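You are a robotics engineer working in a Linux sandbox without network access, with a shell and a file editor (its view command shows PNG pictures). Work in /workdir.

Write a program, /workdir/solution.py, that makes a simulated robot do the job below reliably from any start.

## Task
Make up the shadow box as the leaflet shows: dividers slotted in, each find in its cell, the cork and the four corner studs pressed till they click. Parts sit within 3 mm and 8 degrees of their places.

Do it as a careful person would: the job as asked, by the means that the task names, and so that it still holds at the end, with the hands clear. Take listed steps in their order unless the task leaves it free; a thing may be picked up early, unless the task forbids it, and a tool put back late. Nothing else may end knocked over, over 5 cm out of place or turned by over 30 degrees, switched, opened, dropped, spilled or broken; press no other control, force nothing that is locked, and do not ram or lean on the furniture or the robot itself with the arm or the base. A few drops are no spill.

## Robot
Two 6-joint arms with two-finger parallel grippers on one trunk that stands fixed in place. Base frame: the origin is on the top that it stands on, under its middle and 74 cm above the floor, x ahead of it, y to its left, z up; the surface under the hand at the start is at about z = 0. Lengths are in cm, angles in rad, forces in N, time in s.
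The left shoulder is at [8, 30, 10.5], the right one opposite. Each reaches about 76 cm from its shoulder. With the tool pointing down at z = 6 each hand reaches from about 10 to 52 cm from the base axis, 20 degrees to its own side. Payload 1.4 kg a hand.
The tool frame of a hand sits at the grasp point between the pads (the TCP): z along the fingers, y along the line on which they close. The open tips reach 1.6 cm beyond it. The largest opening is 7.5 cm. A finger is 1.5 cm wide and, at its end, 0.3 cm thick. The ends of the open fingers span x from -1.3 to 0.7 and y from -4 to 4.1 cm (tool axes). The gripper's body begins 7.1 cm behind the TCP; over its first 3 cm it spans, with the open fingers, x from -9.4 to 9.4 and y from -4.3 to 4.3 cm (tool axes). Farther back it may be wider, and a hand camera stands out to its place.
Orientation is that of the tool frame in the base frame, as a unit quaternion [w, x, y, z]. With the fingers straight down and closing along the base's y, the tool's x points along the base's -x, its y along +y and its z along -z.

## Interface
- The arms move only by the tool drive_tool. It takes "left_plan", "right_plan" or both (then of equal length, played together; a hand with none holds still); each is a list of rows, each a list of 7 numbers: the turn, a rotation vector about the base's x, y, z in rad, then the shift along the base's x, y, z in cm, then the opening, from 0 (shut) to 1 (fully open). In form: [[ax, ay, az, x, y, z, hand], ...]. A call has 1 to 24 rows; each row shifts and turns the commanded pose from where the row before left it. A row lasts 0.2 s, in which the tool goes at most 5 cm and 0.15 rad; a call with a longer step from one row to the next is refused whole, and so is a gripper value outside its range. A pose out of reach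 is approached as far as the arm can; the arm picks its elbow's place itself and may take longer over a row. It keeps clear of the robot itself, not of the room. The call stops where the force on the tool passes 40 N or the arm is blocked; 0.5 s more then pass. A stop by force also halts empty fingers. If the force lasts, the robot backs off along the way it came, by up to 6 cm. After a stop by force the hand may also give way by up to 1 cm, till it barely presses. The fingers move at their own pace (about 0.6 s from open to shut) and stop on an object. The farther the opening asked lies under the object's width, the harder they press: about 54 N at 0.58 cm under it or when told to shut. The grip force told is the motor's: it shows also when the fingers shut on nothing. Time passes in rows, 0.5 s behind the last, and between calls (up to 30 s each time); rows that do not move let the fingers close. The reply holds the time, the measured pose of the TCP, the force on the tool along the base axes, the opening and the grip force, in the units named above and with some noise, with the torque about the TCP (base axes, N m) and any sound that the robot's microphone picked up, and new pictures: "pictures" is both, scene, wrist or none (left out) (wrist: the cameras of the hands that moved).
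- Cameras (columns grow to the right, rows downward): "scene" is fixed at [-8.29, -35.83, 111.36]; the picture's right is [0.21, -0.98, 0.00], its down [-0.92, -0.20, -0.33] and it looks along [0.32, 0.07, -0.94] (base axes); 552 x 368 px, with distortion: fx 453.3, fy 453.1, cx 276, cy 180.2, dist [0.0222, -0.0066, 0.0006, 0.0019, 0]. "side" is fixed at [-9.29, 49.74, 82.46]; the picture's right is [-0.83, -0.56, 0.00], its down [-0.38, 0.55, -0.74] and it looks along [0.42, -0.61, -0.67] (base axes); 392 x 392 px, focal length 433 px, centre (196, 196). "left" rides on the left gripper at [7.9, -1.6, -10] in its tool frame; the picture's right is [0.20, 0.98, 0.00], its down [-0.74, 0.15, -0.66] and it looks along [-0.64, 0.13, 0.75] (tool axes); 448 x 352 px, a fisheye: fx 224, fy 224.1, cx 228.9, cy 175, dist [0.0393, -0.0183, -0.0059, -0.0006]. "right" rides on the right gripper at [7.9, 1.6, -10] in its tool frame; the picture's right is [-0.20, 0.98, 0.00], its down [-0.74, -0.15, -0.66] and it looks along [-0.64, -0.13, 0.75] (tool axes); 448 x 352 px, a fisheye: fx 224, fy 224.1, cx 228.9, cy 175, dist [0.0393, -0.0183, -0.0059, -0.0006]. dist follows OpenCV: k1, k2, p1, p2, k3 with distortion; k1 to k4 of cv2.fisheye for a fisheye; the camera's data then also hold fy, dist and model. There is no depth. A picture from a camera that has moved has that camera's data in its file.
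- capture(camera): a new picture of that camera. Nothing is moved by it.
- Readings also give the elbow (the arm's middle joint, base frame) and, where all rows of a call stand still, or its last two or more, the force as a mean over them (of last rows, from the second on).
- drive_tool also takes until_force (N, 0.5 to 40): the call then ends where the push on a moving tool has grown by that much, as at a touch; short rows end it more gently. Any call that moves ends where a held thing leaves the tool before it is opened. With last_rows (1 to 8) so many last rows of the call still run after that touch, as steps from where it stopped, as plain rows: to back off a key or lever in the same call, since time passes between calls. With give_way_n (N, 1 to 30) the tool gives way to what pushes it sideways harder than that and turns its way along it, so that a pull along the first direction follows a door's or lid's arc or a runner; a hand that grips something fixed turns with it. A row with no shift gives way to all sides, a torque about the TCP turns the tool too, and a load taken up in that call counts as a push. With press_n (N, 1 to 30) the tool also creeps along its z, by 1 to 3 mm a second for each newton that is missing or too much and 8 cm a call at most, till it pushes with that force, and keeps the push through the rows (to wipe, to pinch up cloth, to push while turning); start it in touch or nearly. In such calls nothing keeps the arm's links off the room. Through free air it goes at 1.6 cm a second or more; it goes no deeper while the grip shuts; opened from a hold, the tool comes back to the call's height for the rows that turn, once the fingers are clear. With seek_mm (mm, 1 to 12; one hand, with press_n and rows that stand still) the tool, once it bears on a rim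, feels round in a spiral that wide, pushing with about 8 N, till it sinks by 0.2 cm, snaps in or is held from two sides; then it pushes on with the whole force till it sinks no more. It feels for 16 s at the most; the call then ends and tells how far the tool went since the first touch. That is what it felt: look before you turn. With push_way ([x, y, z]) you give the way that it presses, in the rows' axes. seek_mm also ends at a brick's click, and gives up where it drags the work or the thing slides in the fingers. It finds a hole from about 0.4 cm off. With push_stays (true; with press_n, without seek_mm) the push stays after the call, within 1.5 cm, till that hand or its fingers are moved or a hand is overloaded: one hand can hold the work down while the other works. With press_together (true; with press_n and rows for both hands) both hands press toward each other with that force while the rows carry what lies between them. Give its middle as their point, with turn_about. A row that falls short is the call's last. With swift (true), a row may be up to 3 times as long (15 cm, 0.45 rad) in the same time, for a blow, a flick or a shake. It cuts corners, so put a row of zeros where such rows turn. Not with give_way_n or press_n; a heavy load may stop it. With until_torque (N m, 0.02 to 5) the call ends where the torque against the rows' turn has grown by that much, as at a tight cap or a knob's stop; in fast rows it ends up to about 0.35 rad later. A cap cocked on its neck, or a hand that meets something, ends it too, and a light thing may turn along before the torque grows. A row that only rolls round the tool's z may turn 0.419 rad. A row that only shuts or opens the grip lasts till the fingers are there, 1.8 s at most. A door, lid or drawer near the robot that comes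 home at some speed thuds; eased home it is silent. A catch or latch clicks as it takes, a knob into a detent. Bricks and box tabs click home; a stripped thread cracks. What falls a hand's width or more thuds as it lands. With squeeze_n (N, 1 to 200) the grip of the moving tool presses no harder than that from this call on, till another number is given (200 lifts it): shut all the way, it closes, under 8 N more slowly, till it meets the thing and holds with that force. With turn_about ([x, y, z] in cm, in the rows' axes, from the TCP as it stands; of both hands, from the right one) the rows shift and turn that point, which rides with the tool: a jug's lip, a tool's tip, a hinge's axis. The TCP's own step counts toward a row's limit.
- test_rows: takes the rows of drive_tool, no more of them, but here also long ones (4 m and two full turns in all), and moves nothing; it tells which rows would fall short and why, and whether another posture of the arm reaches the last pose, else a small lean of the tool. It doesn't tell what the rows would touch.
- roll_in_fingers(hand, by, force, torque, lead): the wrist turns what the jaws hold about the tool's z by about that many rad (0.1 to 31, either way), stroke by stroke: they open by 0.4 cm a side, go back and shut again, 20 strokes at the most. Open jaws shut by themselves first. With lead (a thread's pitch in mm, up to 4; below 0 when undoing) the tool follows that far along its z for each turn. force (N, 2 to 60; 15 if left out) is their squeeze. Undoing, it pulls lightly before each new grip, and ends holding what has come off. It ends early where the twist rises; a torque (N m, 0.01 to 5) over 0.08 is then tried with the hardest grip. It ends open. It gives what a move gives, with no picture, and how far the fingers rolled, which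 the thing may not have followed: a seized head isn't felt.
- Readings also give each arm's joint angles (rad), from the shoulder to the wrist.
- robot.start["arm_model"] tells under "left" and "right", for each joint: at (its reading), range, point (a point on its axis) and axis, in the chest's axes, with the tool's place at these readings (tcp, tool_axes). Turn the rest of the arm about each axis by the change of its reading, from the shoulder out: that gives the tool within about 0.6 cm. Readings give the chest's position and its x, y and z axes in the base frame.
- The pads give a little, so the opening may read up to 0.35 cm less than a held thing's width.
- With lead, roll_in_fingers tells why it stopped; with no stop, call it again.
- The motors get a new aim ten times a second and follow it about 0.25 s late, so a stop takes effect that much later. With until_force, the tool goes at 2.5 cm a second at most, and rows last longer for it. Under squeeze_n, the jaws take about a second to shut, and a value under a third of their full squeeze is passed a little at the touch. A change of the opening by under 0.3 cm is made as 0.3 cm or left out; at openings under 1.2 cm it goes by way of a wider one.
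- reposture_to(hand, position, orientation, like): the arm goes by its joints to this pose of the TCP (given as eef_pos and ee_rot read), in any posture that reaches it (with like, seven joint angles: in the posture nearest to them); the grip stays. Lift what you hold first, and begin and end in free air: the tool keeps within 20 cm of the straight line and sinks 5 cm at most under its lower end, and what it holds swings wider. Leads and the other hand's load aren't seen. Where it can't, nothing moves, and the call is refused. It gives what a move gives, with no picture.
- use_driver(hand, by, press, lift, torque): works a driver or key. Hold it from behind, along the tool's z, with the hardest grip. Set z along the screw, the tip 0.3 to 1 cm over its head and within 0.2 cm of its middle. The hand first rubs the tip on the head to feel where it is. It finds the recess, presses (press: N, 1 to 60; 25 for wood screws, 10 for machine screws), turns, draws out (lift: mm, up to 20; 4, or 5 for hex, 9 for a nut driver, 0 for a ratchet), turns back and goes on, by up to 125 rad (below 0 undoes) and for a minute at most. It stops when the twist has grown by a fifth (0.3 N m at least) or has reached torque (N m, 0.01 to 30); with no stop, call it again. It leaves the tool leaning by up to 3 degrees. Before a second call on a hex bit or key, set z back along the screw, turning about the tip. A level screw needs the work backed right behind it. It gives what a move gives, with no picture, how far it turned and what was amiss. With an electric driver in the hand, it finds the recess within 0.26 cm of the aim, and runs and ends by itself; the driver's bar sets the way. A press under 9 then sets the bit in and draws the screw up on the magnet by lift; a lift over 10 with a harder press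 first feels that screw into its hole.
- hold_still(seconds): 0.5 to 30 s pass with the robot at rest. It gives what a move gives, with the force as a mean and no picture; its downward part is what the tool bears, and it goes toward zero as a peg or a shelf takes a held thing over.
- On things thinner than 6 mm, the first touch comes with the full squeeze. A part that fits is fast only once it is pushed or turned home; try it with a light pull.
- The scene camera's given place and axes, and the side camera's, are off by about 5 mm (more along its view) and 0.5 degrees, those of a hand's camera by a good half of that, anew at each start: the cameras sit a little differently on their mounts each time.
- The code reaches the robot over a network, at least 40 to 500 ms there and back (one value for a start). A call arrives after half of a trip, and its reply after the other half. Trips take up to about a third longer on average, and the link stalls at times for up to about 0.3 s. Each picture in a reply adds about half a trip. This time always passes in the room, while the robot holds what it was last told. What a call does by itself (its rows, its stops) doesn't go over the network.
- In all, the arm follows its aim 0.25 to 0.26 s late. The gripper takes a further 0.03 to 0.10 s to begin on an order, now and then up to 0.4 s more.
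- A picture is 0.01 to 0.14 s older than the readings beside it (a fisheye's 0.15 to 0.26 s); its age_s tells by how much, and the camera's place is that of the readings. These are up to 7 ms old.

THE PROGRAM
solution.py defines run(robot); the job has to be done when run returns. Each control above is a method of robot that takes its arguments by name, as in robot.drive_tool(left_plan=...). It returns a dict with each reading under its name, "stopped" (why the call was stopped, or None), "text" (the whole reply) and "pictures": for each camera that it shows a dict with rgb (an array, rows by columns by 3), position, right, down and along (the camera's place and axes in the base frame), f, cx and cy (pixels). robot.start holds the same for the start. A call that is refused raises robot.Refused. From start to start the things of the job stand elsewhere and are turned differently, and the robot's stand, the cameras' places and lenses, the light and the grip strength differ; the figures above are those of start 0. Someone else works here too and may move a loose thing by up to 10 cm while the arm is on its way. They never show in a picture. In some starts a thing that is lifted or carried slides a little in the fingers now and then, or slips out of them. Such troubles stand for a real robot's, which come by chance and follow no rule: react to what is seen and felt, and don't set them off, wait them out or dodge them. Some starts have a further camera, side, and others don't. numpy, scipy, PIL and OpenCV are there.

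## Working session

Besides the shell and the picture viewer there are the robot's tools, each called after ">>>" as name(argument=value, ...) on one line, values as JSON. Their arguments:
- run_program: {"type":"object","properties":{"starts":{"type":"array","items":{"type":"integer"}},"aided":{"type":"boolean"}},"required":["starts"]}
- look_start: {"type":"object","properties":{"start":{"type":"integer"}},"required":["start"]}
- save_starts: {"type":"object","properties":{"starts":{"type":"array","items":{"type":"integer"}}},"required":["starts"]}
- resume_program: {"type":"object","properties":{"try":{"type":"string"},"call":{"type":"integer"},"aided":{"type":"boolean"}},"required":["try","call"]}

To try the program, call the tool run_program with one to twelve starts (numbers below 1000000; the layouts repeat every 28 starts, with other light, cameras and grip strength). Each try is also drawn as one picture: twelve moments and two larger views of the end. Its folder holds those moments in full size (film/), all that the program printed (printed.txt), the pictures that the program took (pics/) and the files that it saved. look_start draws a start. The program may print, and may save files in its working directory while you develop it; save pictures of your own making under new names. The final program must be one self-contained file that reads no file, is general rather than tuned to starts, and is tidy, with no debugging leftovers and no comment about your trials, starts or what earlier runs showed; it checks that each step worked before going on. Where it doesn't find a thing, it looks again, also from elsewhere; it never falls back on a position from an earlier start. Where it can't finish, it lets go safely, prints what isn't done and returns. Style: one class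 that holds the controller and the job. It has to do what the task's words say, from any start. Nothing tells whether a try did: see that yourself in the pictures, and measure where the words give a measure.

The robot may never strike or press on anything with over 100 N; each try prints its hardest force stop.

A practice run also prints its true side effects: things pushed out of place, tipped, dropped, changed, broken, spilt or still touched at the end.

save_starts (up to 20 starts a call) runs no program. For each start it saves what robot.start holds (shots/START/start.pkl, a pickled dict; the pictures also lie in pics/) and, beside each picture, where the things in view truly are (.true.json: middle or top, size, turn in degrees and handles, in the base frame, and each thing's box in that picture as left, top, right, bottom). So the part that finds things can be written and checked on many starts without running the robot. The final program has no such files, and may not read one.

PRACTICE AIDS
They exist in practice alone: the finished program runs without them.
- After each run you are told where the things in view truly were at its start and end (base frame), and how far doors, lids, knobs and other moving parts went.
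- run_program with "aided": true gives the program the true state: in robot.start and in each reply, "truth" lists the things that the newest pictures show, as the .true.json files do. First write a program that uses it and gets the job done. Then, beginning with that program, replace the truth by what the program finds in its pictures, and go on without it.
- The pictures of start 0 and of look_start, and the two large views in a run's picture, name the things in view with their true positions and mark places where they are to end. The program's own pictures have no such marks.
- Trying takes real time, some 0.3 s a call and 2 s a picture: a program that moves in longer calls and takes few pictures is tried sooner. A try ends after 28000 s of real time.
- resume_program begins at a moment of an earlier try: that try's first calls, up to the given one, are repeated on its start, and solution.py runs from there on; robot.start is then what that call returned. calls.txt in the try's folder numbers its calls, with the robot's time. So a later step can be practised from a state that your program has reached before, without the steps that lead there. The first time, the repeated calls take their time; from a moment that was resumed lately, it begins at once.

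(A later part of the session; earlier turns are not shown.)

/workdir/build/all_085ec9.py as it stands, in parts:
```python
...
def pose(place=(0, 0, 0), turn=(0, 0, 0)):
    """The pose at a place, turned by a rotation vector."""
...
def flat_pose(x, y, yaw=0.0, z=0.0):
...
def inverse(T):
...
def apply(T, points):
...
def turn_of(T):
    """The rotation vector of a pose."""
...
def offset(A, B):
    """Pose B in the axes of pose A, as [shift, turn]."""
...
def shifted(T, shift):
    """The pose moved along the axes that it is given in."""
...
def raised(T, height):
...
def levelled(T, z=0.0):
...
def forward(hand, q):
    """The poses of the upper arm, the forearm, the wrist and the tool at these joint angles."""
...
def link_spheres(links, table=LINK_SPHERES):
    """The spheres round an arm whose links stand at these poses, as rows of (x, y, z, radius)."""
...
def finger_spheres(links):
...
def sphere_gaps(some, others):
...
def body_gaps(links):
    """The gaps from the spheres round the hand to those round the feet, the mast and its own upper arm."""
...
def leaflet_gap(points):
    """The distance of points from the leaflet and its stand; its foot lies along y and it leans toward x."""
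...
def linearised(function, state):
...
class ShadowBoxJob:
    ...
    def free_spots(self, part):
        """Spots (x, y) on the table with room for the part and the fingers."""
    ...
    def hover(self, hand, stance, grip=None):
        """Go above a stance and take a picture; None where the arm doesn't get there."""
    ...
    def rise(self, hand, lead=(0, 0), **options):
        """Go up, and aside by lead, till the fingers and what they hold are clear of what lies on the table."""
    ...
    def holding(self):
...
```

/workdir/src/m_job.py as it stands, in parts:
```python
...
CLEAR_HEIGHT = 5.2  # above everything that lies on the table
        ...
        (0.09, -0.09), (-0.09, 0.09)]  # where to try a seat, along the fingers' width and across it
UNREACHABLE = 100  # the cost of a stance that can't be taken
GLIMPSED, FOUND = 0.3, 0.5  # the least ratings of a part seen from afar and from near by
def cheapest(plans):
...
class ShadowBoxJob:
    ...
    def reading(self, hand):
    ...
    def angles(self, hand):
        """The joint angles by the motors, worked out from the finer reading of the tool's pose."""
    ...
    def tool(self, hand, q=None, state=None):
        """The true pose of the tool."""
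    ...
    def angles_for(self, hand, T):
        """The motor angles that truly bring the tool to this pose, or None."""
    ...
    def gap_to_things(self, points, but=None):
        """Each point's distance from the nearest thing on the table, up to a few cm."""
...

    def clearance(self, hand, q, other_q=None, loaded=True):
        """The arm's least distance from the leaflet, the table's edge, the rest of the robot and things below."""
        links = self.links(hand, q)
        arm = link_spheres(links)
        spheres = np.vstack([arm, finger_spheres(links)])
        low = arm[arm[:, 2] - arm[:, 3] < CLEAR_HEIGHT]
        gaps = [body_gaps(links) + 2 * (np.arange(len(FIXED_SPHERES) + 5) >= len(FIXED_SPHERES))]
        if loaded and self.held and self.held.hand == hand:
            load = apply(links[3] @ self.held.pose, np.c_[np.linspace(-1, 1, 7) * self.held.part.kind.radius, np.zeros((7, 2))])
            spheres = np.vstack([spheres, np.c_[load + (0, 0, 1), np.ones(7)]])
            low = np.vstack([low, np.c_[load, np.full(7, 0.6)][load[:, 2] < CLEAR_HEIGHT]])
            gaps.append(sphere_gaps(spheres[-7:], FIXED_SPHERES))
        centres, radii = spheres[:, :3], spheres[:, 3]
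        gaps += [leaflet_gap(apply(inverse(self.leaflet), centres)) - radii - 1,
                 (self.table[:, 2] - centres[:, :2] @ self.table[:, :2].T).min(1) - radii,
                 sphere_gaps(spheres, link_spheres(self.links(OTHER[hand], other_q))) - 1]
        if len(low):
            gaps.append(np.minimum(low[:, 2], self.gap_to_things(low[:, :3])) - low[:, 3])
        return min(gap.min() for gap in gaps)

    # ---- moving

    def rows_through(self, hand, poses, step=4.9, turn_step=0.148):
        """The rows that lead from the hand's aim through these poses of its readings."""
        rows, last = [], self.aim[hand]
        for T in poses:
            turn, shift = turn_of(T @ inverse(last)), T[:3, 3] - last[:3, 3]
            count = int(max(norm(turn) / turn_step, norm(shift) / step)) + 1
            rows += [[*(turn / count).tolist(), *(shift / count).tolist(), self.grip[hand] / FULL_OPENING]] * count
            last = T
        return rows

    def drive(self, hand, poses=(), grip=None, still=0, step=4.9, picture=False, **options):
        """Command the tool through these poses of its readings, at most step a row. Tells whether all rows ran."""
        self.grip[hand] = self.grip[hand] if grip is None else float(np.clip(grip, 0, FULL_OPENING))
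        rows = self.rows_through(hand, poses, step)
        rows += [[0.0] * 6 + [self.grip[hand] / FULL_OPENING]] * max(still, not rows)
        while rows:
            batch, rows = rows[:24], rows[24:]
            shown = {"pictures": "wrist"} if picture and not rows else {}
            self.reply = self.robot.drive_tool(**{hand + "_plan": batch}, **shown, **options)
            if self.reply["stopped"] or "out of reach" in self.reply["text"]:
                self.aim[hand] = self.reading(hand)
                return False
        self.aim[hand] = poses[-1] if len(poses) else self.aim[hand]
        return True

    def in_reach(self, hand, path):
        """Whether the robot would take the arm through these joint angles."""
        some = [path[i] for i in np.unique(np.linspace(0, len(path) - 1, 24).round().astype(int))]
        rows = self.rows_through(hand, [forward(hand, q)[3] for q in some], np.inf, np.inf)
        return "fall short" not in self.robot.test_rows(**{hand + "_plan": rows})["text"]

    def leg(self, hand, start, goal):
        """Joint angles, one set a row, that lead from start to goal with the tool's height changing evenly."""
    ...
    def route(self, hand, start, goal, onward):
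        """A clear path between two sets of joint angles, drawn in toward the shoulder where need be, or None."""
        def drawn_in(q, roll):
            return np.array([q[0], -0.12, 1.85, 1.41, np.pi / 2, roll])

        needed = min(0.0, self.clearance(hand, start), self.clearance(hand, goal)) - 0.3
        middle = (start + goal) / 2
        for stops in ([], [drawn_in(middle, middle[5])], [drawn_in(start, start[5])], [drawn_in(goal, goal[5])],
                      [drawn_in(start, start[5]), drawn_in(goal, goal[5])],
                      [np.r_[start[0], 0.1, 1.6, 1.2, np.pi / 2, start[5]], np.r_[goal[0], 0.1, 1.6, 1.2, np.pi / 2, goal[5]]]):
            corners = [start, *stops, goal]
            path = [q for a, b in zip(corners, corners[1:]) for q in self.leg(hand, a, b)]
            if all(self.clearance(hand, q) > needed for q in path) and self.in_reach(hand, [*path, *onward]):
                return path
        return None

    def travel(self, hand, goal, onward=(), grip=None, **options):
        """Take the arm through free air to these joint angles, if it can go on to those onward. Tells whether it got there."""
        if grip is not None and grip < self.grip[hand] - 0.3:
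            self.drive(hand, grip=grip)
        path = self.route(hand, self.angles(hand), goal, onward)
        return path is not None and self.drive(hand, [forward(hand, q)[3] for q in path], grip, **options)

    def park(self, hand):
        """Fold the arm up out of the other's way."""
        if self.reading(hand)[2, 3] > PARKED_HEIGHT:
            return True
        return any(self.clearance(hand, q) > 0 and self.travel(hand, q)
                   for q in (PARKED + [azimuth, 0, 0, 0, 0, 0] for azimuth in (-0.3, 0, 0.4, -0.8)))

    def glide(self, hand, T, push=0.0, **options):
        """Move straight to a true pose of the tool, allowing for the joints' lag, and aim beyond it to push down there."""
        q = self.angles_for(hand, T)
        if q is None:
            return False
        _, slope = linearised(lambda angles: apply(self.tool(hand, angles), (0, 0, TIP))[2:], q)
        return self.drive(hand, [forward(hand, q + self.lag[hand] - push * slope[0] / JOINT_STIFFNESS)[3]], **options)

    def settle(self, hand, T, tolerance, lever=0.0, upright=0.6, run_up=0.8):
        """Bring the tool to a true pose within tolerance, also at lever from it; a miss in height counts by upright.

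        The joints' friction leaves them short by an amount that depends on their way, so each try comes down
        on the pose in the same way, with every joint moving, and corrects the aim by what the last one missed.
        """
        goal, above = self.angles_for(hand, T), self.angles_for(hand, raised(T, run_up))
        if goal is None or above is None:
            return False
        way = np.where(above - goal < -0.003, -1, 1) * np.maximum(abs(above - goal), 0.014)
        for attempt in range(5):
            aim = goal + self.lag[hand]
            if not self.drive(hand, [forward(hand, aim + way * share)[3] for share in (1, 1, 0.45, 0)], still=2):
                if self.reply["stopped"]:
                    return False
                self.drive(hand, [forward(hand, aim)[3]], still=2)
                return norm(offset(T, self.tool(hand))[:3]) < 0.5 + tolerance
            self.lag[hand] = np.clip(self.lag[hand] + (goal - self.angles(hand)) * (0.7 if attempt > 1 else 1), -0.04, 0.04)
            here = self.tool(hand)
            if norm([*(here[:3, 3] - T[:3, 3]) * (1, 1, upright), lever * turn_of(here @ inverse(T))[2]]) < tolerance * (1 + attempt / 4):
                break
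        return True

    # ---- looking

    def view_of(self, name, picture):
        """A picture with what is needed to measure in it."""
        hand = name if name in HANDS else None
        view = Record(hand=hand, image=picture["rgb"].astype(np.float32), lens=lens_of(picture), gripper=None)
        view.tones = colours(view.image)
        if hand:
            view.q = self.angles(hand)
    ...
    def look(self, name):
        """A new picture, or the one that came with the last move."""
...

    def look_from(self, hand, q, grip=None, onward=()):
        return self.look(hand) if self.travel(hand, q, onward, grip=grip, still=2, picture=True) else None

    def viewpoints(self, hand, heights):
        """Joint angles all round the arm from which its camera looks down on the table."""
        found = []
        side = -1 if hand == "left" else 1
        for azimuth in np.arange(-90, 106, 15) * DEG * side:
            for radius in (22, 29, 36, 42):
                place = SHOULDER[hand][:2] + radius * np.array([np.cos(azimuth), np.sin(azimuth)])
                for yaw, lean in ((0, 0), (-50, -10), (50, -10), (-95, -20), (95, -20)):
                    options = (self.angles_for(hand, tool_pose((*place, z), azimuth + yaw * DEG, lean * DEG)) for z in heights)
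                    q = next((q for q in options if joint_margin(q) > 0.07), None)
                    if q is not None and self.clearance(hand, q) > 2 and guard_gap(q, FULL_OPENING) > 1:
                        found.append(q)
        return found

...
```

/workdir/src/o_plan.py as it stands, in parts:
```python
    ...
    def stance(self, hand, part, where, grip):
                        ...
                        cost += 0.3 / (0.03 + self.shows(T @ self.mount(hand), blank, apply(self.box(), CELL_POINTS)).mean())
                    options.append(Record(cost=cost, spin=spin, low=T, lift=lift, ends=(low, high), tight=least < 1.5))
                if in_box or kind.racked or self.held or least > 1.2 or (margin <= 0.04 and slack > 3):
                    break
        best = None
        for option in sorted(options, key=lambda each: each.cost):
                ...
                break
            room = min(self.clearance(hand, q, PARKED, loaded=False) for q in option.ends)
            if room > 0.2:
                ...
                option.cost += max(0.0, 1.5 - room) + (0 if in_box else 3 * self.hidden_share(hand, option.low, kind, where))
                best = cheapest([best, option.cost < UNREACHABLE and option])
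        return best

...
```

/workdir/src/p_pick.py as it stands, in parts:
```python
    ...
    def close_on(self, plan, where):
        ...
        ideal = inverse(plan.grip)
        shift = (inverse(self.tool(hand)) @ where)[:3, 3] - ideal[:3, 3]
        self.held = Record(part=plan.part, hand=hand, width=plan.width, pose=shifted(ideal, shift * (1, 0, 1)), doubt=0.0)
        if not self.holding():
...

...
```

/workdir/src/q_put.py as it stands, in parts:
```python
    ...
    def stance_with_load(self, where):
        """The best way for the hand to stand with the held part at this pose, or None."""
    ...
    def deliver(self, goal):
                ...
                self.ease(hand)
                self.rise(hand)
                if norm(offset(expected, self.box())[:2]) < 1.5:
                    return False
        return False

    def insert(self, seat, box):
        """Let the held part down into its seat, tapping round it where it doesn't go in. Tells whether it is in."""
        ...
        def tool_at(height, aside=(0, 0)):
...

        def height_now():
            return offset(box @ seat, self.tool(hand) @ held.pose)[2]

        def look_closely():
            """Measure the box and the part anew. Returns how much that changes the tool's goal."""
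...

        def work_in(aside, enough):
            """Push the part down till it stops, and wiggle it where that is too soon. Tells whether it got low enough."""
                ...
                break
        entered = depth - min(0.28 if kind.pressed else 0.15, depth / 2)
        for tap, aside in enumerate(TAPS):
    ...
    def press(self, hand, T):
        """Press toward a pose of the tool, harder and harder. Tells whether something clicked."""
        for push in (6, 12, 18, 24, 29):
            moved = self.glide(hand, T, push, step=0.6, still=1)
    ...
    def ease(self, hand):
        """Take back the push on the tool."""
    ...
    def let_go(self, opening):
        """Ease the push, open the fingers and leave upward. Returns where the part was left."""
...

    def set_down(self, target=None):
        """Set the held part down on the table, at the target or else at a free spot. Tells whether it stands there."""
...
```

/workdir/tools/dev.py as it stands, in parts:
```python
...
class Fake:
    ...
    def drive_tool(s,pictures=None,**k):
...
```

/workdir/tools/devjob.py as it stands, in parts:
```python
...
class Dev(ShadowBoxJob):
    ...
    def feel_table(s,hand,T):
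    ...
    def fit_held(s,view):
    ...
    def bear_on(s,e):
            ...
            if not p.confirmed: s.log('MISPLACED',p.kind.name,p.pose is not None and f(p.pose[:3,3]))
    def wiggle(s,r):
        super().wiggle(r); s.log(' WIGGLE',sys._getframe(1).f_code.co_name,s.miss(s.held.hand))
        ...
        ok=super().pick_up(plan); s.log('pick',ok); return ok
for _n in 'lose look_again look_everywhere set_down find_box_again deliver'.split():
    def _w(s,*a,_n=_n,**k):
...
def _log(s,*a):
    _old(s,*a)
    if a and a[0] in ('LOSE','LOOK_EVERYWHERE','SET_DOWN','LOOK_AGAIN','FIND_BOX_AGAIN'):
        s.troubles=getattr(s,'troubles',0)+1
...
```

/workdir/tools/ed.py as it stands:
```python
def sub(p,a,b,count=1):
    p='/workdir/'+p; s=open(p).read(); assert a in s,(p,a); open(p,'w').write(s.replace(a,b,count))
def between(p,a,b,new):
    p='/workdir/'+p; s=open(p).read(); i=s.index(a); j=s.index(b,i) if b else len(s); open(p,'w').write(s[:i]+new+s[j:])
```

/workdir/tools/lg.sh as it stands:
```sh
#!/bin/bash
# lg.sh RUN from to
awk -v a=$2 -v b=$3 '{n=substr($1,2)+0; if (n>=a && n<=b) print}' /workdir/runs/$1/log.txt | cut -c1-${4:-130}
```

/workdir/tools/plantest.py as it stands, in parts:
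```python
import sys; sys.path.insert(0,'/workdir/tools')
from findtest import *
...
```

```bash
cd /workdir; cp -r src src_024; cat > /tmp/e1.py <<'EOF'
import sys; sys.path.insert(0,'/workdir/tools')
from ed import *
M='src/m_job.py'
sub(M,'''UNREACHABLE = 100''','''BERTH = np.array([0, 2.0, 0, 0, 0])  # the clearances wanted on the way; the leaflet slides off at a touch
UNREACHABLE = 100''')
between(M,'    def clearance(self, hand, q','    # ---- moving','''    def clearances(self, hand, q, other_q=None, loaded=True):
        """The arm's least distances from the robot's body, the leaflet, the table's edge, the other arm and things below."""
        links = self.links(hand, q)
        arm = link_spheres(links)
        spheres = np.vstack([arm, finger_spheres(links)])
        low = arm[arm[:, 2] - arm[:, 3] < CLEAR_HEIGHT]
        body = (body_gaps(links) + 2 * (np.arange(len(FIXED_SPHERES) + 5) >= len(FIXED_SPHERES))).min()
        if loaded and self.held and self.held.hand == hand:
            load = apply(links[3] @ self.held.pose, np.c_[np.linspace(-1, 1, 7) * self.held.part.kind.radius, np.zeros((7, 2))])
            spheres = np.vstack([spheres, np.c_[load + (0, 0, 1), np.ones(7)]])
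            low = np.vstack([low, np.c_[load, np.full(7, 0.6)][load[:, 2] < CLEAR_HEIGHT]])
            body = min(body, sphere_gaps(spheres[-7:], FIXED_SPHERES).min())
        centres, radii = spheres[:, :3], spheres[:, 3]
        return np.array([body, (leaflet_gap(apply(inverse(self.leaflet), centres)) - radii).min() - 1.6,
                         ((self.table[:, 2] - centres[:, :2] @ self.table[:, :2].T).min(1) - radii).min(),
                         sphere_gaps(spheres, link_spheres(self.links(OTHER[hand], other_q))).min() - 1,
                         (np.minimum(low[:, 2], self.gap_to_things(low[:, :3])) - low[:, 3]).min() if len(low) else 6])

''')
between(M,'    def rows_through(','    def in_reach(','''    def rows_through(self, hand, poses, step=4.9, turn_step=0.148):
        """The rows that lead from the hand's aim through these poses of its readings, and the aim that they end at.

        The rows are rounded as the robot takes them, each making up for the one before.
        """
        rows, aim = [], self.aim[hand]
        for T in poses:
            count = int(max(norm(turn_of(T @ inverse(aim))) / turn_step, norm(T[:3, 3] - aim[:3, 3]) / step)) + 1
            for left in range(count, 0, -1):
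                turn, shift = (turn_of(T @ inverse(aim)) / left).round(4), ((T[:3, 3] - aim[:3, 3]) / left).round(2)
                aim = pose(aim[:3, 3] + shift, turn) @ shifted(aim, -aim[:3, 3])
                rows.append([*turn.tolist(), *shift.tolist(), self.grip[hand] / FULL_OPENING])
        return rows, aim

    def drive(self, hand, poses=(), grip=None, still=0, step=4.9, picture=False, **options):
        """Command the tool through these poses of its readings, at most step a row. Tells whether all rows ran."""
        self.grip[hand] = self.grip[hand] if grip is None else float(np.clip(grip, 0, FULL_OPENING))
        rows, aim = self.rows_through(hand, poses, step)
        rows += [[0.0] * 6 + [self.grip[hand] / FULL_OPENING]] * max(still, not rows)
        while rows:
            batch, rows = rows[:24], rows[24:]
            shown = {"pictures": "wrist"} if picture and not rows else {}
            self.reply = self.robot.drive_tool(**{hand + "_plan": batch}, **shown, **options)
            if self.reply["stopped"] or "out of reach" in self.reply["text"]:
                self.aim[hand] = self.reading(hand)
                return False
        self.aim[hand] = aim
        return True

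''')
sub(M,'rows = self.rows_through(hand, [forward(hand, q)[3] for q in some], np.inf, np.inf)','rows, _ = self.rows_through(hand, [forward(hand, q)[3] for q in some], np.inf, np.inf)')
between(M,'        needed = min(0.0, self.clearance','    def travel(','''        def is_clear(q, berth):
            """Whether the arm is no nearer to anything than it has to be at the ends."""
            place = forward(hand, q)[3][:3, 3]
            needed = np.min([berth, *[gaps + 0.15 * berth * norm(place - end) for gaps, end in ends]], 0)
            return (self.clearances(hand, q) > needed - 0.3).all()

        ends = [(self.clearances(hand, q), forward(hand, q)[3][:3, 3]) for q in (start, goal)]
        middle = (start + goal) / 2
        detours = ([], [drawn_in(middle, middle[5])], [drawn_in(start, start[5])], [drawn_in(goal, goal[5])],
                   [drawn_in(start, start[5]), drawn_in(goal, goal[5])],
                   [np.r_[start[0], 0.1, 1.6, 1.2, np.pi / 2, start[5]], np.r_[goal[0], 0.1, 1.6, 1.2, np.pi / 2, goal[5]]])
        for berth in (BERTH, 0 * BERTH):
            for stops in detours:
                corners = [start, *stops, goal]
                path = [q for a, b in zip(corners, corners[1:]) for q in self.leg(hand, a, b)]
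                if all(is_clear(q, berth) for q in path) and self.in_reach(hand, [*path, *onward]):
                    return path
        return None

''')
sub(M,'return any(self.clearance(hand, q) > 0 and','return any(self.clearances(hand, q).min() > 0 and')
sub(M,'if q is not None and self.clearance(hand, q) > 2 and','if q is not None and self.clearances(hand, q).min() > 1.6 and')
between(M,'    def glide(','    def settle(','''    def give(self, hand, q):
        """How far each joint gives way to a newton that pushes the fingertips up."""
        _, slope = linearised(lambda angles: apply(self.tool(hand, angles), (0, 0, TIP))[2:], q)
        return slope[0] / JOINT_STIFFNESS

    def glide(self, hand, T, push=0.0, **options):
        """Move straight to a true pose of the tool, allowing for the joints' lag, and aim beyond it to push down there."""
        q = self.angles_for(hand, T)
        return q is not None and self.drive(hand, [forward(hand, q + self.lag[hand] - push * self.give(hand, q))[3]], **options)

''')
between(M,'        for attempt in range(5):\n            aim = goal','    # ---- looking','''        for attempt in range(5):
            aim = goal + self.lag[hand]
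            if not self.drive(hand, [forward(hand, aim + way * share)[3] for share in (1, 1, 0.45, 0)], still=2):
                if self.reply["stopped"]:
                    return False
                self.drive(hand, [forward(hand, aim)[3]], still=2)
                return norm(offset(T, self.tool(hand))[:3]) < 0.5 + tolerance
            here = self.tool(hand)
            miss = norm([*(here[:3, 3] - T[:3, 3]) * (1, 1, upright), lever * turn_of(here @ inverse(T))[2]])
            if self.reply[hand + "_force"][2] > 10 and miss > tolerance:
                break
            self.lag[hand] = np.clip(self.lag[hand] + (goal - self.angles(hand)) * (0.7 if attempt > 1 else 1), -0.03, 0.03)
            if miss < (tolerance * (1 + attempt / 4) if attempt < 4 else 0.5 + tolerance):
                return True
        self.lag[hand] = np.zeros(6)
        return False

''')
between(M,'    def look_from(','    def viewpoints(','''    def look_from(self, hand, q, grip=None, onward=()):
        """A picture from these joint angles, or None. At rest in free air, an aim that has strayed is set right."""
        if not self.travel(hand, q, onward, grip=grip, still=2, picture=True):
            return None
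        strayed = offset(self.aim[hand], self.reading(hand))
        if norm(strayed[:3]) > 0.8 or norm(strayed[3:]) > 0.04:
            self.aim[hand] = self.reading(hand)
        return self.look(hand)

''')
O='src/o_plan.py'
sub(O,'room = min(self.clearance(hand, q, PARKED, loaded=False) for q in option.ends)','room = min(self.clearances(hand, q, PARKED, loaded=False).min() for q in option.ends)')
sub(O,'''                best = cheapest([best, option.cost < UNREACHABLE and option])''','''                if kind.pressed and in_box:
                    option.cost += 25 * max(0.0, 18 * norm(self.give(hand, option.ends[0])) - 0.2)
                best = cheapest([best, option.cost < UNREACHABLE and option])''')
sub('src/p_pick.py','doubt=0.0)','doubt=0.0, taps=0)')
Q='src/q_put.py'
sub(Q,'for push in (6, 12, 18, 24, 29):','for push in (6, 12, 18, 21.5, 25, 29):')
EOF
python /tmp/e1.py; grep -n "clearance(" src/*.py tools/*.py | cut -c1-150; (time python tools/plantest.py $(seq 0 13) > /tmp/p1.txt 2>&1 &  time python tools/plantest.py $(seq 14 27) > /tmp/p2.txt 2>&1; wait); cat /tmp/p1.txt /tmp/p2.txt | cut -c1-260
```

```text
0 box 28,-20,-88 cpu 3 
1 box 28,-10,-92 cpu 2 
2 box 29,10,-92 cpu 3 r20(domino c4 g1.2 w2.2 L0) r20*mask(mask c5 g1.1 w3.1 L0)
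3 box 28,15,-90 cpu 2 l0(small cog c1 g1.5 w2.25 L0) l0(domino c2 g1.3 w2.2 L0)
4 box 21,-3,168 cpu 4 r30(small cog c10 g0.4 w2.25 L0) r20*mask
5 box 27,7,-178 cpu 7 r20(thimble c4 g1.2 w1.75 L3) r0*mask(mask c5 g1.3 w4.5 L0)
6 box 27,14,-87 cpu 3 
7 box 28,-20,-90 cpu 4 r0*mask
8 box 28,-10,-90 cpu 3 
9 box 21,9,-17 cpu 3 r10*mask
10 box 28,-1,-88 cpu 4 r20*mask(mask c9 g0.3 w3.1 L3)
11 box 27,-1,-94 cpu 3 r20(domino c6 g0.6 w2.2 L0)
12 box 26,-15,-2 cpu 2 
13 box 27,-8,-90 cpu 6 r20*mask
14 box 30,-10,-95 cpu 4 r10(teal spool c2 g1.1 w2.35 L0) r20*mask
15 box 30,21,-81 cpu 3 
16 box 27,-4,-86 cpu 2 
17 box 31,-2,-97 cpu 3 r20(thimble c3 g1.2 w1.75 L0)
18 box 28,-10,-90 cpu 8 r20*domino r10*mask
19 box 28,10,-90 cpu 3 l20(red spool c3 g1.2 w2.35 L0)
20 box 23,-13,-90 cpu 4 r10(large cog c6 g1.0 w3.35 L0)
21 box 28,20,-88 cpu 2 
22 box 27,11,-83 cpu 2 r10(large cog c4 g1.3 w3.35 L0)
23 box 28,0,-90 cpu 3 
24 box 31,9,-165 cpu 3 r20(large cog c4 g1.4 w3.35 L0)
25 box 31,12,-93 cpu 3 
26 box 24,10,-89 cpu 2 
27 box 26,-26,-56 cpu 3 
real	0m44.613s
user	0m43.991s
sys	0m0.180s

real	0m50.325s
user	0m49.608s
sys	0m0.156s
```

```bash
cd /workdir; cat > /tmp/e2.py <<'EOF'
import sys; sys.path.insert(0,'/workdir/tools')
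from ed import *
Q='src/q_put.py'
sub(Q,'''                self.rise(hand)
                if norm(offset(expected, self.box())[:2]) < 1.5:
                    return False''','''                self.rise(hand)
                if held.part.kind.racked and held.taps < len(TAPS):
                    self.square_up()
                elif norm(offset(expected, self.box())[:2]) < 1.5:
                    return False''')
between(Q,'        def height_now():','        def look_closely','''        def miss():
            return offset(box @ seat, self.tool(hand) @ held.pose)

        def lower_to(height, aside):
            return self.glide(hand, tool_at(max(height - held.doubt, -0.45), aside), step=0.3, still=1)

''')
between(Q,'        entered = depth - min(','    def wiggle(','''        entered = depth - min(0.33 if kind.racked else 0.28 if kind.pressed else 0.15, depth / 2)
        while held.taps < len(TAPS):
            aside, slack, went_in = TAPS[held.taps], 0.015 * held.taps, False
            held.taps += 1
            if not (self.settle(hand, tool_at(depth + 0.3 + held.doubt, aside), kind.play, lever) and lower_to(depth - 0.75, aside)):
                return False
            if kind.racked and (miss()[2] > depth - 0.55 or self.reply[hand + "_force"][2] > 3):
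                lower_to(depth - 0.4, aside)
                self.wiggle(0.25 + slack)
                lower_to(depth - 0.75, aside)
            elif slack and miss()[2] > entered:
                self.wiggle(0.25 + slack)
            if miss()[2] > entered + slack:
                self.bear_on(miss()[2] - depth)
            else:
                went_in = self.press(hand, tool_at(-0.2, aside)) if kind.pressed else work_in(aside, 0.2 + slack + held.doubt)
                if kind.racked or (went_in and depth > 0.3):
                    return went_in
                self.ease(hand)
            if look_closely() > 1.5:
                return False
            if went_in and norm(miss()[:2]) < 0.14 + slack:
                return True
        return False

''')
s=open('/workdir/'+Q).read().replace('height_now()','miss()[2]'); open('/workdir/'+Q,'w').write(s)
between(Q,'    def set_down(',None,'''    def over_table(self, target=None):
        """Take the held part over the target, then over one free spot after another. Yields its pose there, the stance and a view."""
        held, hand = self.held, self.held.hand
        spots, here = self.free_spots(held.part), self.tool(hand) @ held.pose
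        strain = (norm(spots - SHOULDER[hand][:2], axis=1) - 33) ** 2 / 4 + norm(spots - here[:2, 3], axis=1)
        turns = np.arange(0, held.part.kind.period + 0.01, np.pi / 4)
        for where in [target] * (target is not None) + [flat_pose(*spots[i], yaw) for i in np.argsort(strain)[:40:2] for yaw in turns]:
            stance = self.stance_with_load(where)
            view = stance and self.hover(hand, stance)
            if not self.holding():
                return
            if view:
                yield where @ stance.spin, stance, view

    def square_up(self):
        """Press the held divider on the table: it pivots in the fingers when one end catches, and this turns it back."""
        hand = self.held.hand
        for where, _, _ in self.over_table():
            T = where @ inverse(self.held.pose)
            pressed = self.settle(hand, raised(T, 2.0), 0.3) and self.glide(hand, T, 13, step=0.4, still=2)
            self.ease(hand)
            self.rise(hand)
            if pressed:
                return

    def set_down(self, target=None):
        """Set the held part down on the table, at the target or else at a free spot. Tells whether it stands there."""
        held, hand = self.held, self.held.hand
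        for where, stance, view in self.over_table(target):
            self.fit_held(view)
            if self.feel_table(hand, where @ inverse(held.pose)) is not None:
                held.part.pose = levelled(self.let_go(stance.opening))
                return True
            self.rise(hand)
        return False
''')
sub('tools/devjob.py',"'lose look_again look_everywhere set_down find_box_again deliver'","'lose look_again look_everywhere set_down square_up find_box_again deliver'")
sub('tools/devjob.py',"'FIND_BOX_AGAIN'):","'FIND_BOX_AGAIN','SQUARE_UP'):")
EOF
python /tmp/e2.py; sed -n '/def insert/,/def wiggle/p' src/q_put.py; tools/lg.sh 024_start75 440 500 150 | cut -c1-150
```

```text
    def insert(self, seat, box):
        """Let the held part down into its seat, tapping round it where it doesn't go in. Tells whether it is in."""
        held, hand, kind = self.held, self.held.hand, self.held.part.kind
        depth, lever = kind.entry - seat[2, 3], kind.radius * kind.racked
        along = yaw_of(self.tool(hand))

        def tool_at(height, aside=(0, 0)):
            return shifted(box @ seat, apply(flat_pose(0, 0, along), (*aside, height))) @ inverse(held.pose)

        def miss():
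            return offset(box @ seat, self.tool(hand) @ held.pose)

        def lower_to(height, aside):
            return self.glide(hand, tool_at(max(height - held.doubt, -0.45), aside), step=0.3, still=1)

        def look_closely():
            """Measure the box and the part anew. Returns how much that changes the tool's goal."""
            nonlocal box
            view, before = self.look(hand), tool_at(0)
            box = self.sight_box(view)
            if box is None or not self.holding():
                return np.inf
            self.fit_held(view)
            return norm(offset(before, tool_at(0))[:3])

        def work_in(aside, enough):
            """Push the part down till it stops, and wiggle it where that is too soon. Tells whether it got low enough."""
            for push in (3, 5, 7):
                before = np.inf
                while 0.05 < miss()[2] < before - 0.45:
                    before = miss()[2]
                    if not self.glide(hand, tool_at(max(before - 0.8, -0.45), aside), push, step=0.5, still=1):
                        return False
                if miss()[2] > enough and push < 7:
                    self.wiggle(0.3)
                if miss()[2] < enough:
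                    return True
            return False

        for _ in range(3):
            change = look_closely() if self.settle(hand, tool_at(depth + 0.45 + held.doubt), 0.3, lever) else np.inf
            if change > 1.5:
                return False
            if change < 0.3:
                break
        entered = depth - min(0.33 if kind.racked else 0.28 if kind.pressed else 0.15, depth / 2)
        while held.taps < len(TAPS):
            aside, slack, went_in = TAPS[held.taps], 0.015 * held.taps, False
            held.taps += 1
            if not (self.settle(hand, tool_at(depth + 0.3 + held.doubt, aside), kind.play, lever) and lower_to(depth - 0.75, aside)):
                return False
            if kind.racked and (miss()[2] > depth - 0.55 or self.reply[hand + "_force"][2] > 3):
                lower_to(depth - 0.4, aside)
                self.wiggle(0.25 + slack)
                lower_to(depth - 0.75, aside)
            elif slack and miss()[2] > entered:
                self.wiggle(0.25 + slack)
            if miss()[2] > entered + slack:
                self.bear_on(miss()[2] - depth)
            else:
                went_in = self.press(hand, tool_at(-0.2, aside)) if kind.pressed else work_in(aside, 0.2 + slack + held.doubt)
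                if kind.racked or (went_in and depth > 0.3):
                    return went_in
                self.ease(hand)
            if look_closely() > 1.5:
                return False
            if went_in and norm(miss()[:2]) < 0.14 + slack:
                return True
        return False

    def wiggle(self, radius):
#440 t817  measure corner stud 0.92 [0.04 0.10 0.03 -0.00]
#441 t819  settle True n 1 err [-0.12 0.14 -0.01] 
#442 t820  glide feel_table  err [-0.15 -0.00 0.38] F [-2 1 5] 
#442 t820  table -0.17
#445 t826  settle True n 3 err [-0.01 0.09 0.06] 
#446 t827  close True 1.18 59.8 [0.03 -0.00 0.04]
#447 t829  glide rise  err [-0.03 0.06 -0.70] F [0 0 -2] 
#447 t829  held merit 0.96 n 12 [-0.26 -0.01 -0.29] [0 71 -0] SLID 
#447 t829 pick True
#447 t829   deliver -> False
#447 t829 SET_DOWN
#449 t831  held merit 1.00 n 12 [-0.00 -0.01 0.00] [0 0 -0] SLID 
#450 t833  settle True n 1 err [-0.11 -0.08 -0.21] 
#451 t835  glide feel_table  err [-0.02 -0.08 0.72] F [-1 -1 5] 
#451 t835  table 0.17
#452 t836  glide ease  err [-0.05 0.02 0.05] F [-3 -1 -0] 
#454 t839  glide rise  err [-0.01 0.12 -0.57] F [0 1 -0] 
#454 t839   set_down -> True
#454 t839 PLAN corner stud left lean 10 cost 1.6 w1.2/3.2 lead 0 gap 14.2 from [41 28] to [34 23] 
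#456 t843  measure corner stud 0.95 [0.24 -0.11 0.05 -0.00]
#457 t845  settle True n 1 err [0.21 -0.11 0.03] 
#458 t847  glide feel_table  err [-0.09 0.08 0.40] F [0 -1 4] 
#458 t847  table -0.15
#462 t854  settle True n 4 err [0.12 0.02 0.05] 
#463 t856  close True 1.15 60.5 [-0.12 0.00 -0.01]
#464 t857  glide rise  err [-0.07 0.07 -0.69] F [-0 -0 -1] 
#464 t857  held merit 0.30 n 5 [0.00 0.00 0.00] [0 0 0]  
#464 t857 pick True
#466 t860  box share 0.90 n 243 [0.14 -0.14 -0.03] [-1 -0 -6]
#466 t860  held merit 0.24 n 6 [0.00 0.00 0.00] [0 0 0]  
#467 t863  settle True n 1 err [0.00 0.16 -0.05] miss [0.11 -0.12 0.96] -1
#468 t863  box share 0.87 n 220 [-0.10 -0.01 -0.06] [-0 -1 0]
#468 t863  held merit 0.61 n 12 [0.10 -0.00 0.25] [-0 -34 0] SLID miss [0.08 0.01 0.73] -4
#470 t868  settle True n 2 err [0.08 0.04 -0.00] miss [-0.03 -0.09 1.16] 4
#471 t870  glide insert  err [0.04 0.02 0.20] F [1 -1 3] miss [-0.01 -0.04 -0.25] -3
#472 t871  glide press 6 err [0.00 0.06 -0.12] F [0 -0 7] miss [0.03 -0.03 -0.32] -1
#473 t872  glide press 12 err [-0.06 0.01 -0.18] F [-1 -0 13] miss [0.04 0.05 -0.38] -1
#474 t874  glide press 18 err [-0.11 -0.09 -0.31] F [-1 1 18] miss [0.00 0.15 -0.51] -4
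#475 t875  glide press 24 err [-0.28 0.03 -0.48] F [-0 0 24] miss [0.21 0.20 -0.68] -1
#476 t877  glide press 29 err [-0.37 0.02 -0.81] F [-1 1 28] miss [0.29 0.28 -1.01] -2
#477 t878  glide ease  err [0.38 0.08 0.66] F [-3 0 5] miss [0.04 -0.06 -0.35] -1
#478 t878  box share 0.89 n 174 [-0.05 -0.04 -0.13] [0 0 -1]
#478 t878  held merit 0.77 n 12 [-0.09 0.00 0.01] [0 0 -0] SLID miss [-0.08 -0.07 -0.29] -0
#482 t886  settle True n 4 err [0.00 -0.06 -0.23] miss [-0.05 0.05 0.93] 0
#483 t888  glide insert  err [0.16 0.09 0.24] F [2 -0 3] miss [-0.06 -0.18 -0.21] 2
#484 t889  glide press 6 err [0.12 0.05 -0.08] F [1 -0 7] miss [-0.05 -0.12 -0.28] 0
#485 t891  glide press 12 err [0.06 -0.06 -0.16] F [-0 2 13] miss [-0.10 0.01 -0.36] -3
#486 t892  glide press 18 err [0.03 -0.03 -0.21] F [-1 0 19] miss [-0.05 0.01 -0.41] -1
#487 t894  glide press 24 err [-0.02 0.06 -0.34] F [0 0 24] miss [0.05 -0.02 -0.54] 0
#488 t895  glide press 29 err [-0.25 0.05 -0.72] F [1 1 27] miss [0.22 0.16 -0.92] -2
#489 t897  glide ease  err [0.37 0.06 0.64] F [-3 0 4] miss [-0.04 -0.17 -0.27] -0
#490 t897  box share 0.86 n 179 [-0.00 -0.05 -0.11] [-1 1 1]
#490 t897  held merit 0.81 n 11 [-0.36 0.00 0.05] [-0 0 -0] SLID miss [-0.44 -0.22 -0.29] -2
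#492 t901  settle True n 2 err [0.02 0.06 0.04] miss [0.09 -0.05 1.20] -2
#493 t903  glide insert  err [-0.06 -0.00 0.76] F [1 0 6] miss [0.11 0.05 0.31] -4
#494 t908  WIGGLE insert miss [0.14 0.00 0.31] 0
#495 t910  glide press 6 err [-0.12 0.06 0.44] F [-4 0 10] miss [0.17 0.03 0.24] 2
#496 t911  glide press 12 err [-0.15 0.02 0.37] F [-1 0 16] miss [0.18 0.09 0.18] 0
#497 t913  glide press 18 err [-0.17 -0.02 0.32] F [-0 -0 21] miss [0.16 0.13 0.13] 0
#498 t914  glide press 24 err [-0.44 -0.08 -0.09] F [-0 1 26] miss [0.32 0.36 -0.29] 3
#499 t915  glide press 29 err [-0.34 -0.11 -0.47] F [-1 -0 28] miss [0.23 0.33 -0.67] 2
#500 t917  glide ease  err [0.34 -0.13 0.68] F [3 0 6] miss [-0.15 0.15 0.02] 0
```

```bash
cd /workdir; cat src/d_vision.py src/c_models.py; grep -n "def looks_like" -A22 src/f_search.py
```

```text
# --------------------------------------------------------------------------------------------- vision

def lens_of(picture):
    return (picture["f"], picture.get("fy", picture["f"]), picture["cx"], picture["cy"],
            tuple(picture.get("dist", [0] * 5)), picture.get("model") == "fisheye", picture["rgb"].shape[:2])


def project(lens, points):
    """The pixels of points given in the camera's axes."""
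    fx, fy, cx, cy, k, fisheye, _ = lens
    x, y, z = np.moveaxis(points, -1, 0)
    if fisheye:
        radius = np.hypot(x, y) + 1e-12
        angle = np.arctan2(radius, z)
        scale = angle * np.polyval([*k[::-1], 1], np.minimum(angle, 1.2) ** 2) / radius
        return np.stack([x * scale * fx + cx, y * scale * fy + cy], -1)
    x, y = x / np.maximum(z, 1e-3), y / np.maximum(z, 1e-3)
    square = np.minimum(x * x + y * y, 1)
    scale = np.polyval([k[4], k[1], k[0], 1], square) + 2 * k[2] * np.clip(y, -1, 1) + 2 * k[3] * np.clip(x, -1, 1)
    return np.stack([(x * scale + k[3] * square) * fx + cx, (y * scale + k[2] * square) * fy + cy], -1)


@lru_cache(maxsize=8)
def pixel_rays(lens):
    """The unit ray of every pixel, in the camera's axes."""
    fx, fy, cx, cy, _, fisheye, shape = lens
    pixels = np.indices(shape)[::-1].transpose(1, 2, 0)
    plane = (pixels - (cx, cy)) / (fx, fy)
    for _ in range(8):
        radius = norm(plane, axis=2, keepdims=True)
        rays = np.dstack([plane * np.sinc(radius / np.pi), np.cos(radius)] if fisheye else [plane, np.ones(shape)])
        plane = plane + (pixels - project(lens, rays)) / (fx, fy)
    return (rays / norm(rays, axis=2, keepdims=True)).astype(np.float32)


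def sample(image, pixels, outside=0.0):
    """The image's values at pixels of shape (rows, columns, 2)."""
    return cv2.remap(image, pixels.astype(np.float32), None, cv2.INTER_LINEAR, borderValue=(outside,) * 3)


def edge_strength(image, pixels, normals, reach, drawn):
    """Steps along the normals, and how strong an edge, or a light stroke, lies at each of them."""
    steps = np.arange(-reach - 2, reach + 2.01, 0.5)
    across = pixels[:, None] + normals[:, None] * steps[:, None]
    along = (normals[:, ::-1] * (-1, 1))[:, None] * 0.8
    colour = sum(cv2.remap(image, (across + side * along).astype(np.float32), None, cv2.INTER_CUBIC,
                           borderMode=cv2.BORDER_REPLICATE) for side in (-1, 0, 1)) / 3
    if drawn:
        change = np.maximum(gaussian_filter1d(colour, 1.5, axis=1) - gaussian_filter1d(colour, 3.0, axis=1), 0) * 2
    else:
        change = gaussian_filter1d(colour, 1.0 if reach < 4 else 2.0, axis=1, order=1) * 2
    return steps, norm(change, axis=2) / (colour.mean((1, 2))[:, None] + 40)


def seen_edges(view, solid, T, others=()):
    """The edge points of the model at pose T in the camera's axes that show, their pixels and their normals."""
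    eye = inverse(T)[:3, 3]
    edges = edges_of(solid, eye)
    edges = edges[~hides(solid, eye, edges[:, :3])]
    points = apply(T, edges[:, :3])
    pixels = project(view.lens, points)
    tangents = (project(view.lens, points + 0.01 * edges[:, 3:] @ T[:3, :3].T) - pixels) * 100
    length = norm(tangents, axis=1)
    keep = (length * norm(points, axis=1) > 0.25 * view.lens[0]) & (sample(view.clear, pixels[None])[0] > 200)
    for other, where in others:
        back = inverse(where)
        keep &= ~hides(other, back[:3, 3], apply(back, points), 0.12)
    return edges[keep, :3], pixels[keep], (tangents[:, ::-1] * (1, -1) / (length[:, None] + 1e-9))[keep]


def match_edges(view, pixels, normals, reach, drawn=False):
    """For each edge point: how far along its normal the picture's edge lies, and how much that counts."""
    steps, strength = edge_strength(view.image, pixels, normals, reach, drawn)
    before, here, after = strength[:, :-2], strength[:, 1:-1], strength[:, 2:]
    steps = steps[1:-1]
    merit = ((here >= before) & (here > after) & (abs(steps) <= reach)) * here ** 0.7 * np.exp(-0.5 * (steps / reach) ** 2)
    best = np.arange(len(pixels)), merit.argmax(1)
    fraction = 0.25 * (before[best] - after[best]) / np.minimum(before[best] - 2 * here[best] + after[best], -1e-9)
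    weight = np.minimum(1, here[best] / 0.15) * (merit[best] > 0) * (here[best] > 0.035)
    return steps[best[1]] + np.clip(fraction, -0.25, 0.25), weight


def edge_jacobian(lens, T, points, normals):
    """How the points move along their normals with a [shift, turn] of the model."""
    moved = project(lens, apply(T, points[None] + np.r_[np.zeros((1, 3)), np.eye(3) * 1e-3][:, None]))
    slope = ((moved[1:] - moved[0]) * normals).sum(2).T * 1e3
    return np.c_[slope, np.cross(points, slope)]


def fit(view, solid, expected, spread, reaches, start=None, others=()):
    """Fit the model's pose in the camera's axes to the picture's edges.

    It is expected with the given spread (standard deviations or a covariance of [shift, turn]). Returns the
    pose, the information that the picture holds on it, and the share of its edge points that were found.
    """
    T = expected if start is None else start
    prior = np.diag(np.array(spread, float) ** -2) if np.ndim(spread) == 1 else np.linalg.inv(spread)
    result = Record(pose=T, information=np.zeros((6, 6)), share=0.0, count=0)
    for reach in reaches:
        points, pixels, normals = seen_edges(view, solid, T, others)
        if len(points) < 8:
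            break
        misses, weight = match_edges(view, pixels, normals, reach, solid.drawn)
        J = edge_jacobian(view.lens, T, points, normals)
        scale, step = max(0.35, reach / 4), np.zeros(6)
        for turn in range(5):
            robust = weight ** 2 / (1 + ((misses - J @ step) / (scale if turn else 3 * scale)) ** 2) / (2 * scale) ** 2
            information = J.T @ (J * robust[:, None])
            step = np.linalg.solve(information + prior, J.T @ (robust * misses) - prior @ offset(expected, T))
        T = nudged(T, step)
        found = (abs(misses - J @ step) < 0.7) * np.minimum(1, 2 * weight)
        result = Record(pose=T, information=information, share=found.mean(), count=found.sum())
    return result


def edge_field(view, drawn):
    """The direction of edges, or of light strokes, as (cos, sin) of twice its angle; it fades where they are weak."""
    smooth = np.log(cv2.GaussianBlur(view.image, (0, 0), 0.8) + 20)
    if drawn:
        xx, xy, yy = (cv2.Sobel(smooth.mean(2), -1, *order) / -4 for order in ((2, 0), (1, 1), (0, 2)))
        scale = (xx + yy > 0) / (np.hypot(xx - yy, 2 * xy) + 0.08)
    else:
        dx, dy = cv2.Sobel(smooth, -1, 1, 0) / 8, cv2.Sobel(smooth, -1, 0, 1) / 8
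        xx, xy, yy = (dx * dx).sum(2), (dx * dy).sum(2), (dy * dy).sum(2)
        scale = 1 / (xx + yy + 0.006)
    return (np.dstack([xx - yy, 2 * xy]) * (scale * (view.clear > 200))[..., None]).astype(np.float32)


def scan(view, solid, T, reach, turns=(0,), spacing=0.3, others=()):
    """Poses of the model, shifted in its plane by up to reach and turned, that suit the edges; the best first."""
    field = cv2.GaussianBlur(edge_field(view, solid.drawn), (0, 0), 0.25 * spacing * view.lens[0] / norm(T[:3, 3]))
    steps = np.arange(-round(reach / spacing), round(reach / spacing) + 1) * spacing
    shifts = np.stack(np.meshgrid(steps, steps, [0]), -1).reshape(-1, 3)
    found = []
    for turn in turns:
        points, _, normals = seen_edges(view, solid, T @ flat_pose(0, 0, turn), others)
        if len(points) >= 8:
            some = np.linspace(0, len(points) - 1, min(250, len(points))).astype(int)
            pixels = project(view.lens, apply(T, apply(flat_pose(0, 0, turn), points[some]) + shifts[:, None]))
            x, y = normals[some].T
            score = (sample(field, pixels) * np.c_[x * x - y * y, 2 * x * y]).sum(2).mean(1).reshape(len(steps), -1)
            peaks = np.flatnonzero(score >= cv2.dilate(score, np.ones((3, 3), np.uint8)))
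            found += [(score.flat[peak], T @ flat_pose(*shifts[peak, :2], turn)) for peak in peaks]
    return [where for _, where in sorted(found, key=lambda pair: -pair[0])]


# --------------------------------------------------------------------------------------- solid models
# A model is a union of upright cones (x, y, bottom radius, top radius, bottom, top) and blocks
# (x, y, half length, half width, bottom, top), with sampled lines (point, direction) for its other edges.

def line(a, b, spacing=0.4):
    a, b = np.array(a, float), np.array(b, float)
    count = max(1, round(norm(b - a) / spacing))
    along = (np.arange(count)[:, None] + 0.5) / count
    return np.c_[a + (b - a) * along, np.tile((b - a) / norm(b - a), (count, 1))]


def outline(corners, z, spacing=0.4, closed=True):
    ends = zip(corners, [*corners[1:], corners[0]] if closed else corners[1:])
    return np.vstack([line((*a, z), (*b, z), spacing) for a, b in ends])


def rectangle(x, y, a, b, z, spacing=0.6):
    return outline([(x - a, y - b), (x + a, y - b), (x + a, y + b), (x - a, y + b)], z, spacing)


def circle(x, y, radius, z, spacing=0.3):
    angle = np.linspace(0, 2 * np.pi, max(8, round(2 * np.pi * radius / spacing)), endpoint=False)
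    cos, sin = np.cos(angle), np.sin(angle)
    return np.c_[x + radius * cos, y + radius * sin, 0 * angle + z, -sin, cos, 0 * angle]


def block_edges(x, y, a, b, bottom, top, spacing=0.6):
    corners = [line((x + i * a, y + j * b, bottom), (x + i * a, y + j * b, top), spacing)
               for i in (-1, 1) for j in (-1, 1)]
    return np.vstack([rectangle(x, y, a, b, bottom, spacing), rectangle(x, y, a, b, top, spacing), *corners])


def model(cones=(), blocks=(), lines=(), drawn=False, dome=None):
    """A solid; where it is drawn, its lines are light strokes rather than edges. A dome is (radius, foot, height)."""
    cones, blocks = np.array(cones, float).reshape(-1, 6), np.array(blocks, float).reshape(-1, 6)
    reach = max(norm(abs(piece[:2]) + piece[2:4]) for piece in [np.zeros(6), *cones, *blocks])
    return Record(cones=cones, blocks=blocks, lines=np.vstack([np.empty((0, 6)), *lines]), drawn=drawn, dome=dome, reach=reach)


def turned_model(cones, rings, dome=None):
    """A round solid from cones (bottom radius, top radius, bottom, top) and its sharp rings (radius, z)."""
    lines = [circle(0, 0, radius, z, min(0.22, radius / 5)) for radius, z in rings]
    return model([(0, 0, *cone) for cone in cones], lines=lines, dome=dome)


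def edges_of(solid, eye):
    """The model's lines, the sides of its cones and the outline of its dome as seen from the eye."""
    found = [solid.lines]
    if solid.dome:
        radius, foot, height = solid.dome
        scale = np.array([radius, radius, height])
        sight = (eye - (0, 0, foot)) / scale
        across = np.cross(sight, (0, 0, 1)) + (1e-9, 0, 0)
        rim = circle(0, 0, 1, 0, 0.2).reshape(-1, 2, 3) @ pose_from_axes((0, 0, 0), [across, np.cross(sight, across), sight])[:3, :3].T
        rim = (rim * scale).reshape(-1, 6) + (0, 0, foot, 0, 0, 0)
        found.append(rim[rim[:, 2] > foot])
    for x, y, low, high, bottom, top in solid.cones:
        away = eye[:2] - (x, y)
        touching = (low + (high - low) * (eye[2] - bottom) / (top - bottom)) / max(norm(away), 1e-6)
        if abs(touching) < 1:
            for angle in np.arctan2(away[1], away[0]) + np.array([-1, 1]) * np.arccos(touching):
                cos, sin = np.cos(angle), np.sin(angle)
                found.append(line((x + low * cos, y + low * sin, bottom), (x + high * cos, y + high * sin, top), 0.35))
    return np.vstack(found)


def hides(solid, eye, points, swell=-0.03):
    """Which of the points the model, grown by swell, hides from the eye."""
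    sight = eye - points
    sight[np.abs(sight) < 1e-9] = 1e-9
    hidden = np.zeros(len(points), bool)
    if len(solid.blocks):
        x, y, a, b, bottom, top = solid.blocks.T
        ends = [(corner[None] - points[:, None]) / sight[:, None]
                for corner in (np.c_[x - a, y - b, bottom] - swell, np.c_[x + a, y + b, top] + swell)]
        hidden |= (np.maximum(np.minimum(*ends).max(2), 0) < np.minimum(np.maximum(*ends).min(2), 1)).any(1)
    if len(solid.cones):
        x, y, low, high, bottom, top = solid.cones.T
        ends = [(z - points[:, 2:]) / sight[:, 2:] for z in (bottom - swell, top + swell)]
        first, last = np.maximum(np.minimum(*ends), 0), np.minimum(np.maximum(*ends), 1)
        dx, dy = points[:, :1] - x, points[:, 1:2] - y
        nearest = -(dx * sight[:, :1] + dy * sight[:, 1:2]) / (sight[:, :2] ** 2).sum(1, keepdims=True)
        for t in (first, last, np.clip(nearest, first, last)):
            radius = low + (high - low) * np.clip((points[:, 2:] + t * sight[:, 2:] - bottom) / (top - bottom), 0, 1)
            hidden |= ((first < last) & (np.hypot(dx + t * sight[:, :1], dy + t * sight[:, 1:2]) < radius + swell)).any(1)
    return hidden


def distance_to(solid, points):
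    """The distance of each point from the model; below zero inside it."""
    gaps = []
    x, y, z = (points[:, i:i + 1] for i in range(3))
    if len(solid.blocks):
        cx, cy, a, b, bottom, top = solid.blocks.T
        gaps.append(np.stack([abs(x - cx) - a, abs(y - cy) - b, np.maximum(bottom - z, z - top)]))
    if len(solid.cones):
        cx, cy, low, high, bottom, top = solid.cones.T
        side = np.hypot(x - cx, y - cy) - np.maximum(low, high)
        gaps.append(np.stack([side, np.minimum(side, 0), np.maximum(bottom - z, z - top)]))
    gaps = np.concatenate(gaps, 2)
    return (norm(np.maximum(gaps, 0), axis=0) + np.minimum(gaps.max(0), 0)).min(1)


108:def looks_like(kind, view, T):
109-    """From 0 to 1: whether the top of a part at pose T in the camera's axes shows, and in the kind's colour."""
110-    tones = tones_at(view, apply(T, kind.face))
111-    if not len(tones):
112-        return 0.0
113-    return min(1.0, 1.6 * colour_likeness(kind, np.median(tones, 0)) ** 0.5) * min(1.0, 2.5 * len(tones) / len(kind.face))
114-
115-
116-def stands_on_table(kind, view, T, others):
117-    """From 0 to 1: whether the table shows round a part at pose T in the camera's axes."""
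118-    points = apply(T, np.c_[kind.around, np.zeros(len(kind.around))])
119-    for solid, where in [(kind.solid, T), *others]:
120-        back = inverse(where)
121-        points = points[~hides(solid, back[:3, 3], apply(back, points), 0.2)]
122-    tones, top = (tones_at(view, some) if len(some) else some for some in (points, apply(T, kind.face)))
123-    if not (len(tones) and len(top)):
124-        return 0.8
125-    lighter = np.clip((np.median(top[:, LIGHT]) - np.median(tones[:, LIGHT]) + 0.3) / 0.4, 0.3, 1) if kind.bright else 1
126-    return lighter * min(1.0, 0.3 + 1.2 * np.mean(tones[:, GREEN] > 0.085) * np.mean(abs(tones[:, WARMTH]) < 0.35))
127-
128-
129-def find_candidates(kind, views, grid, allowed, count):
130-    """Poses on the table or the rack where something of the kind's colour and outline seems to stand."""
```

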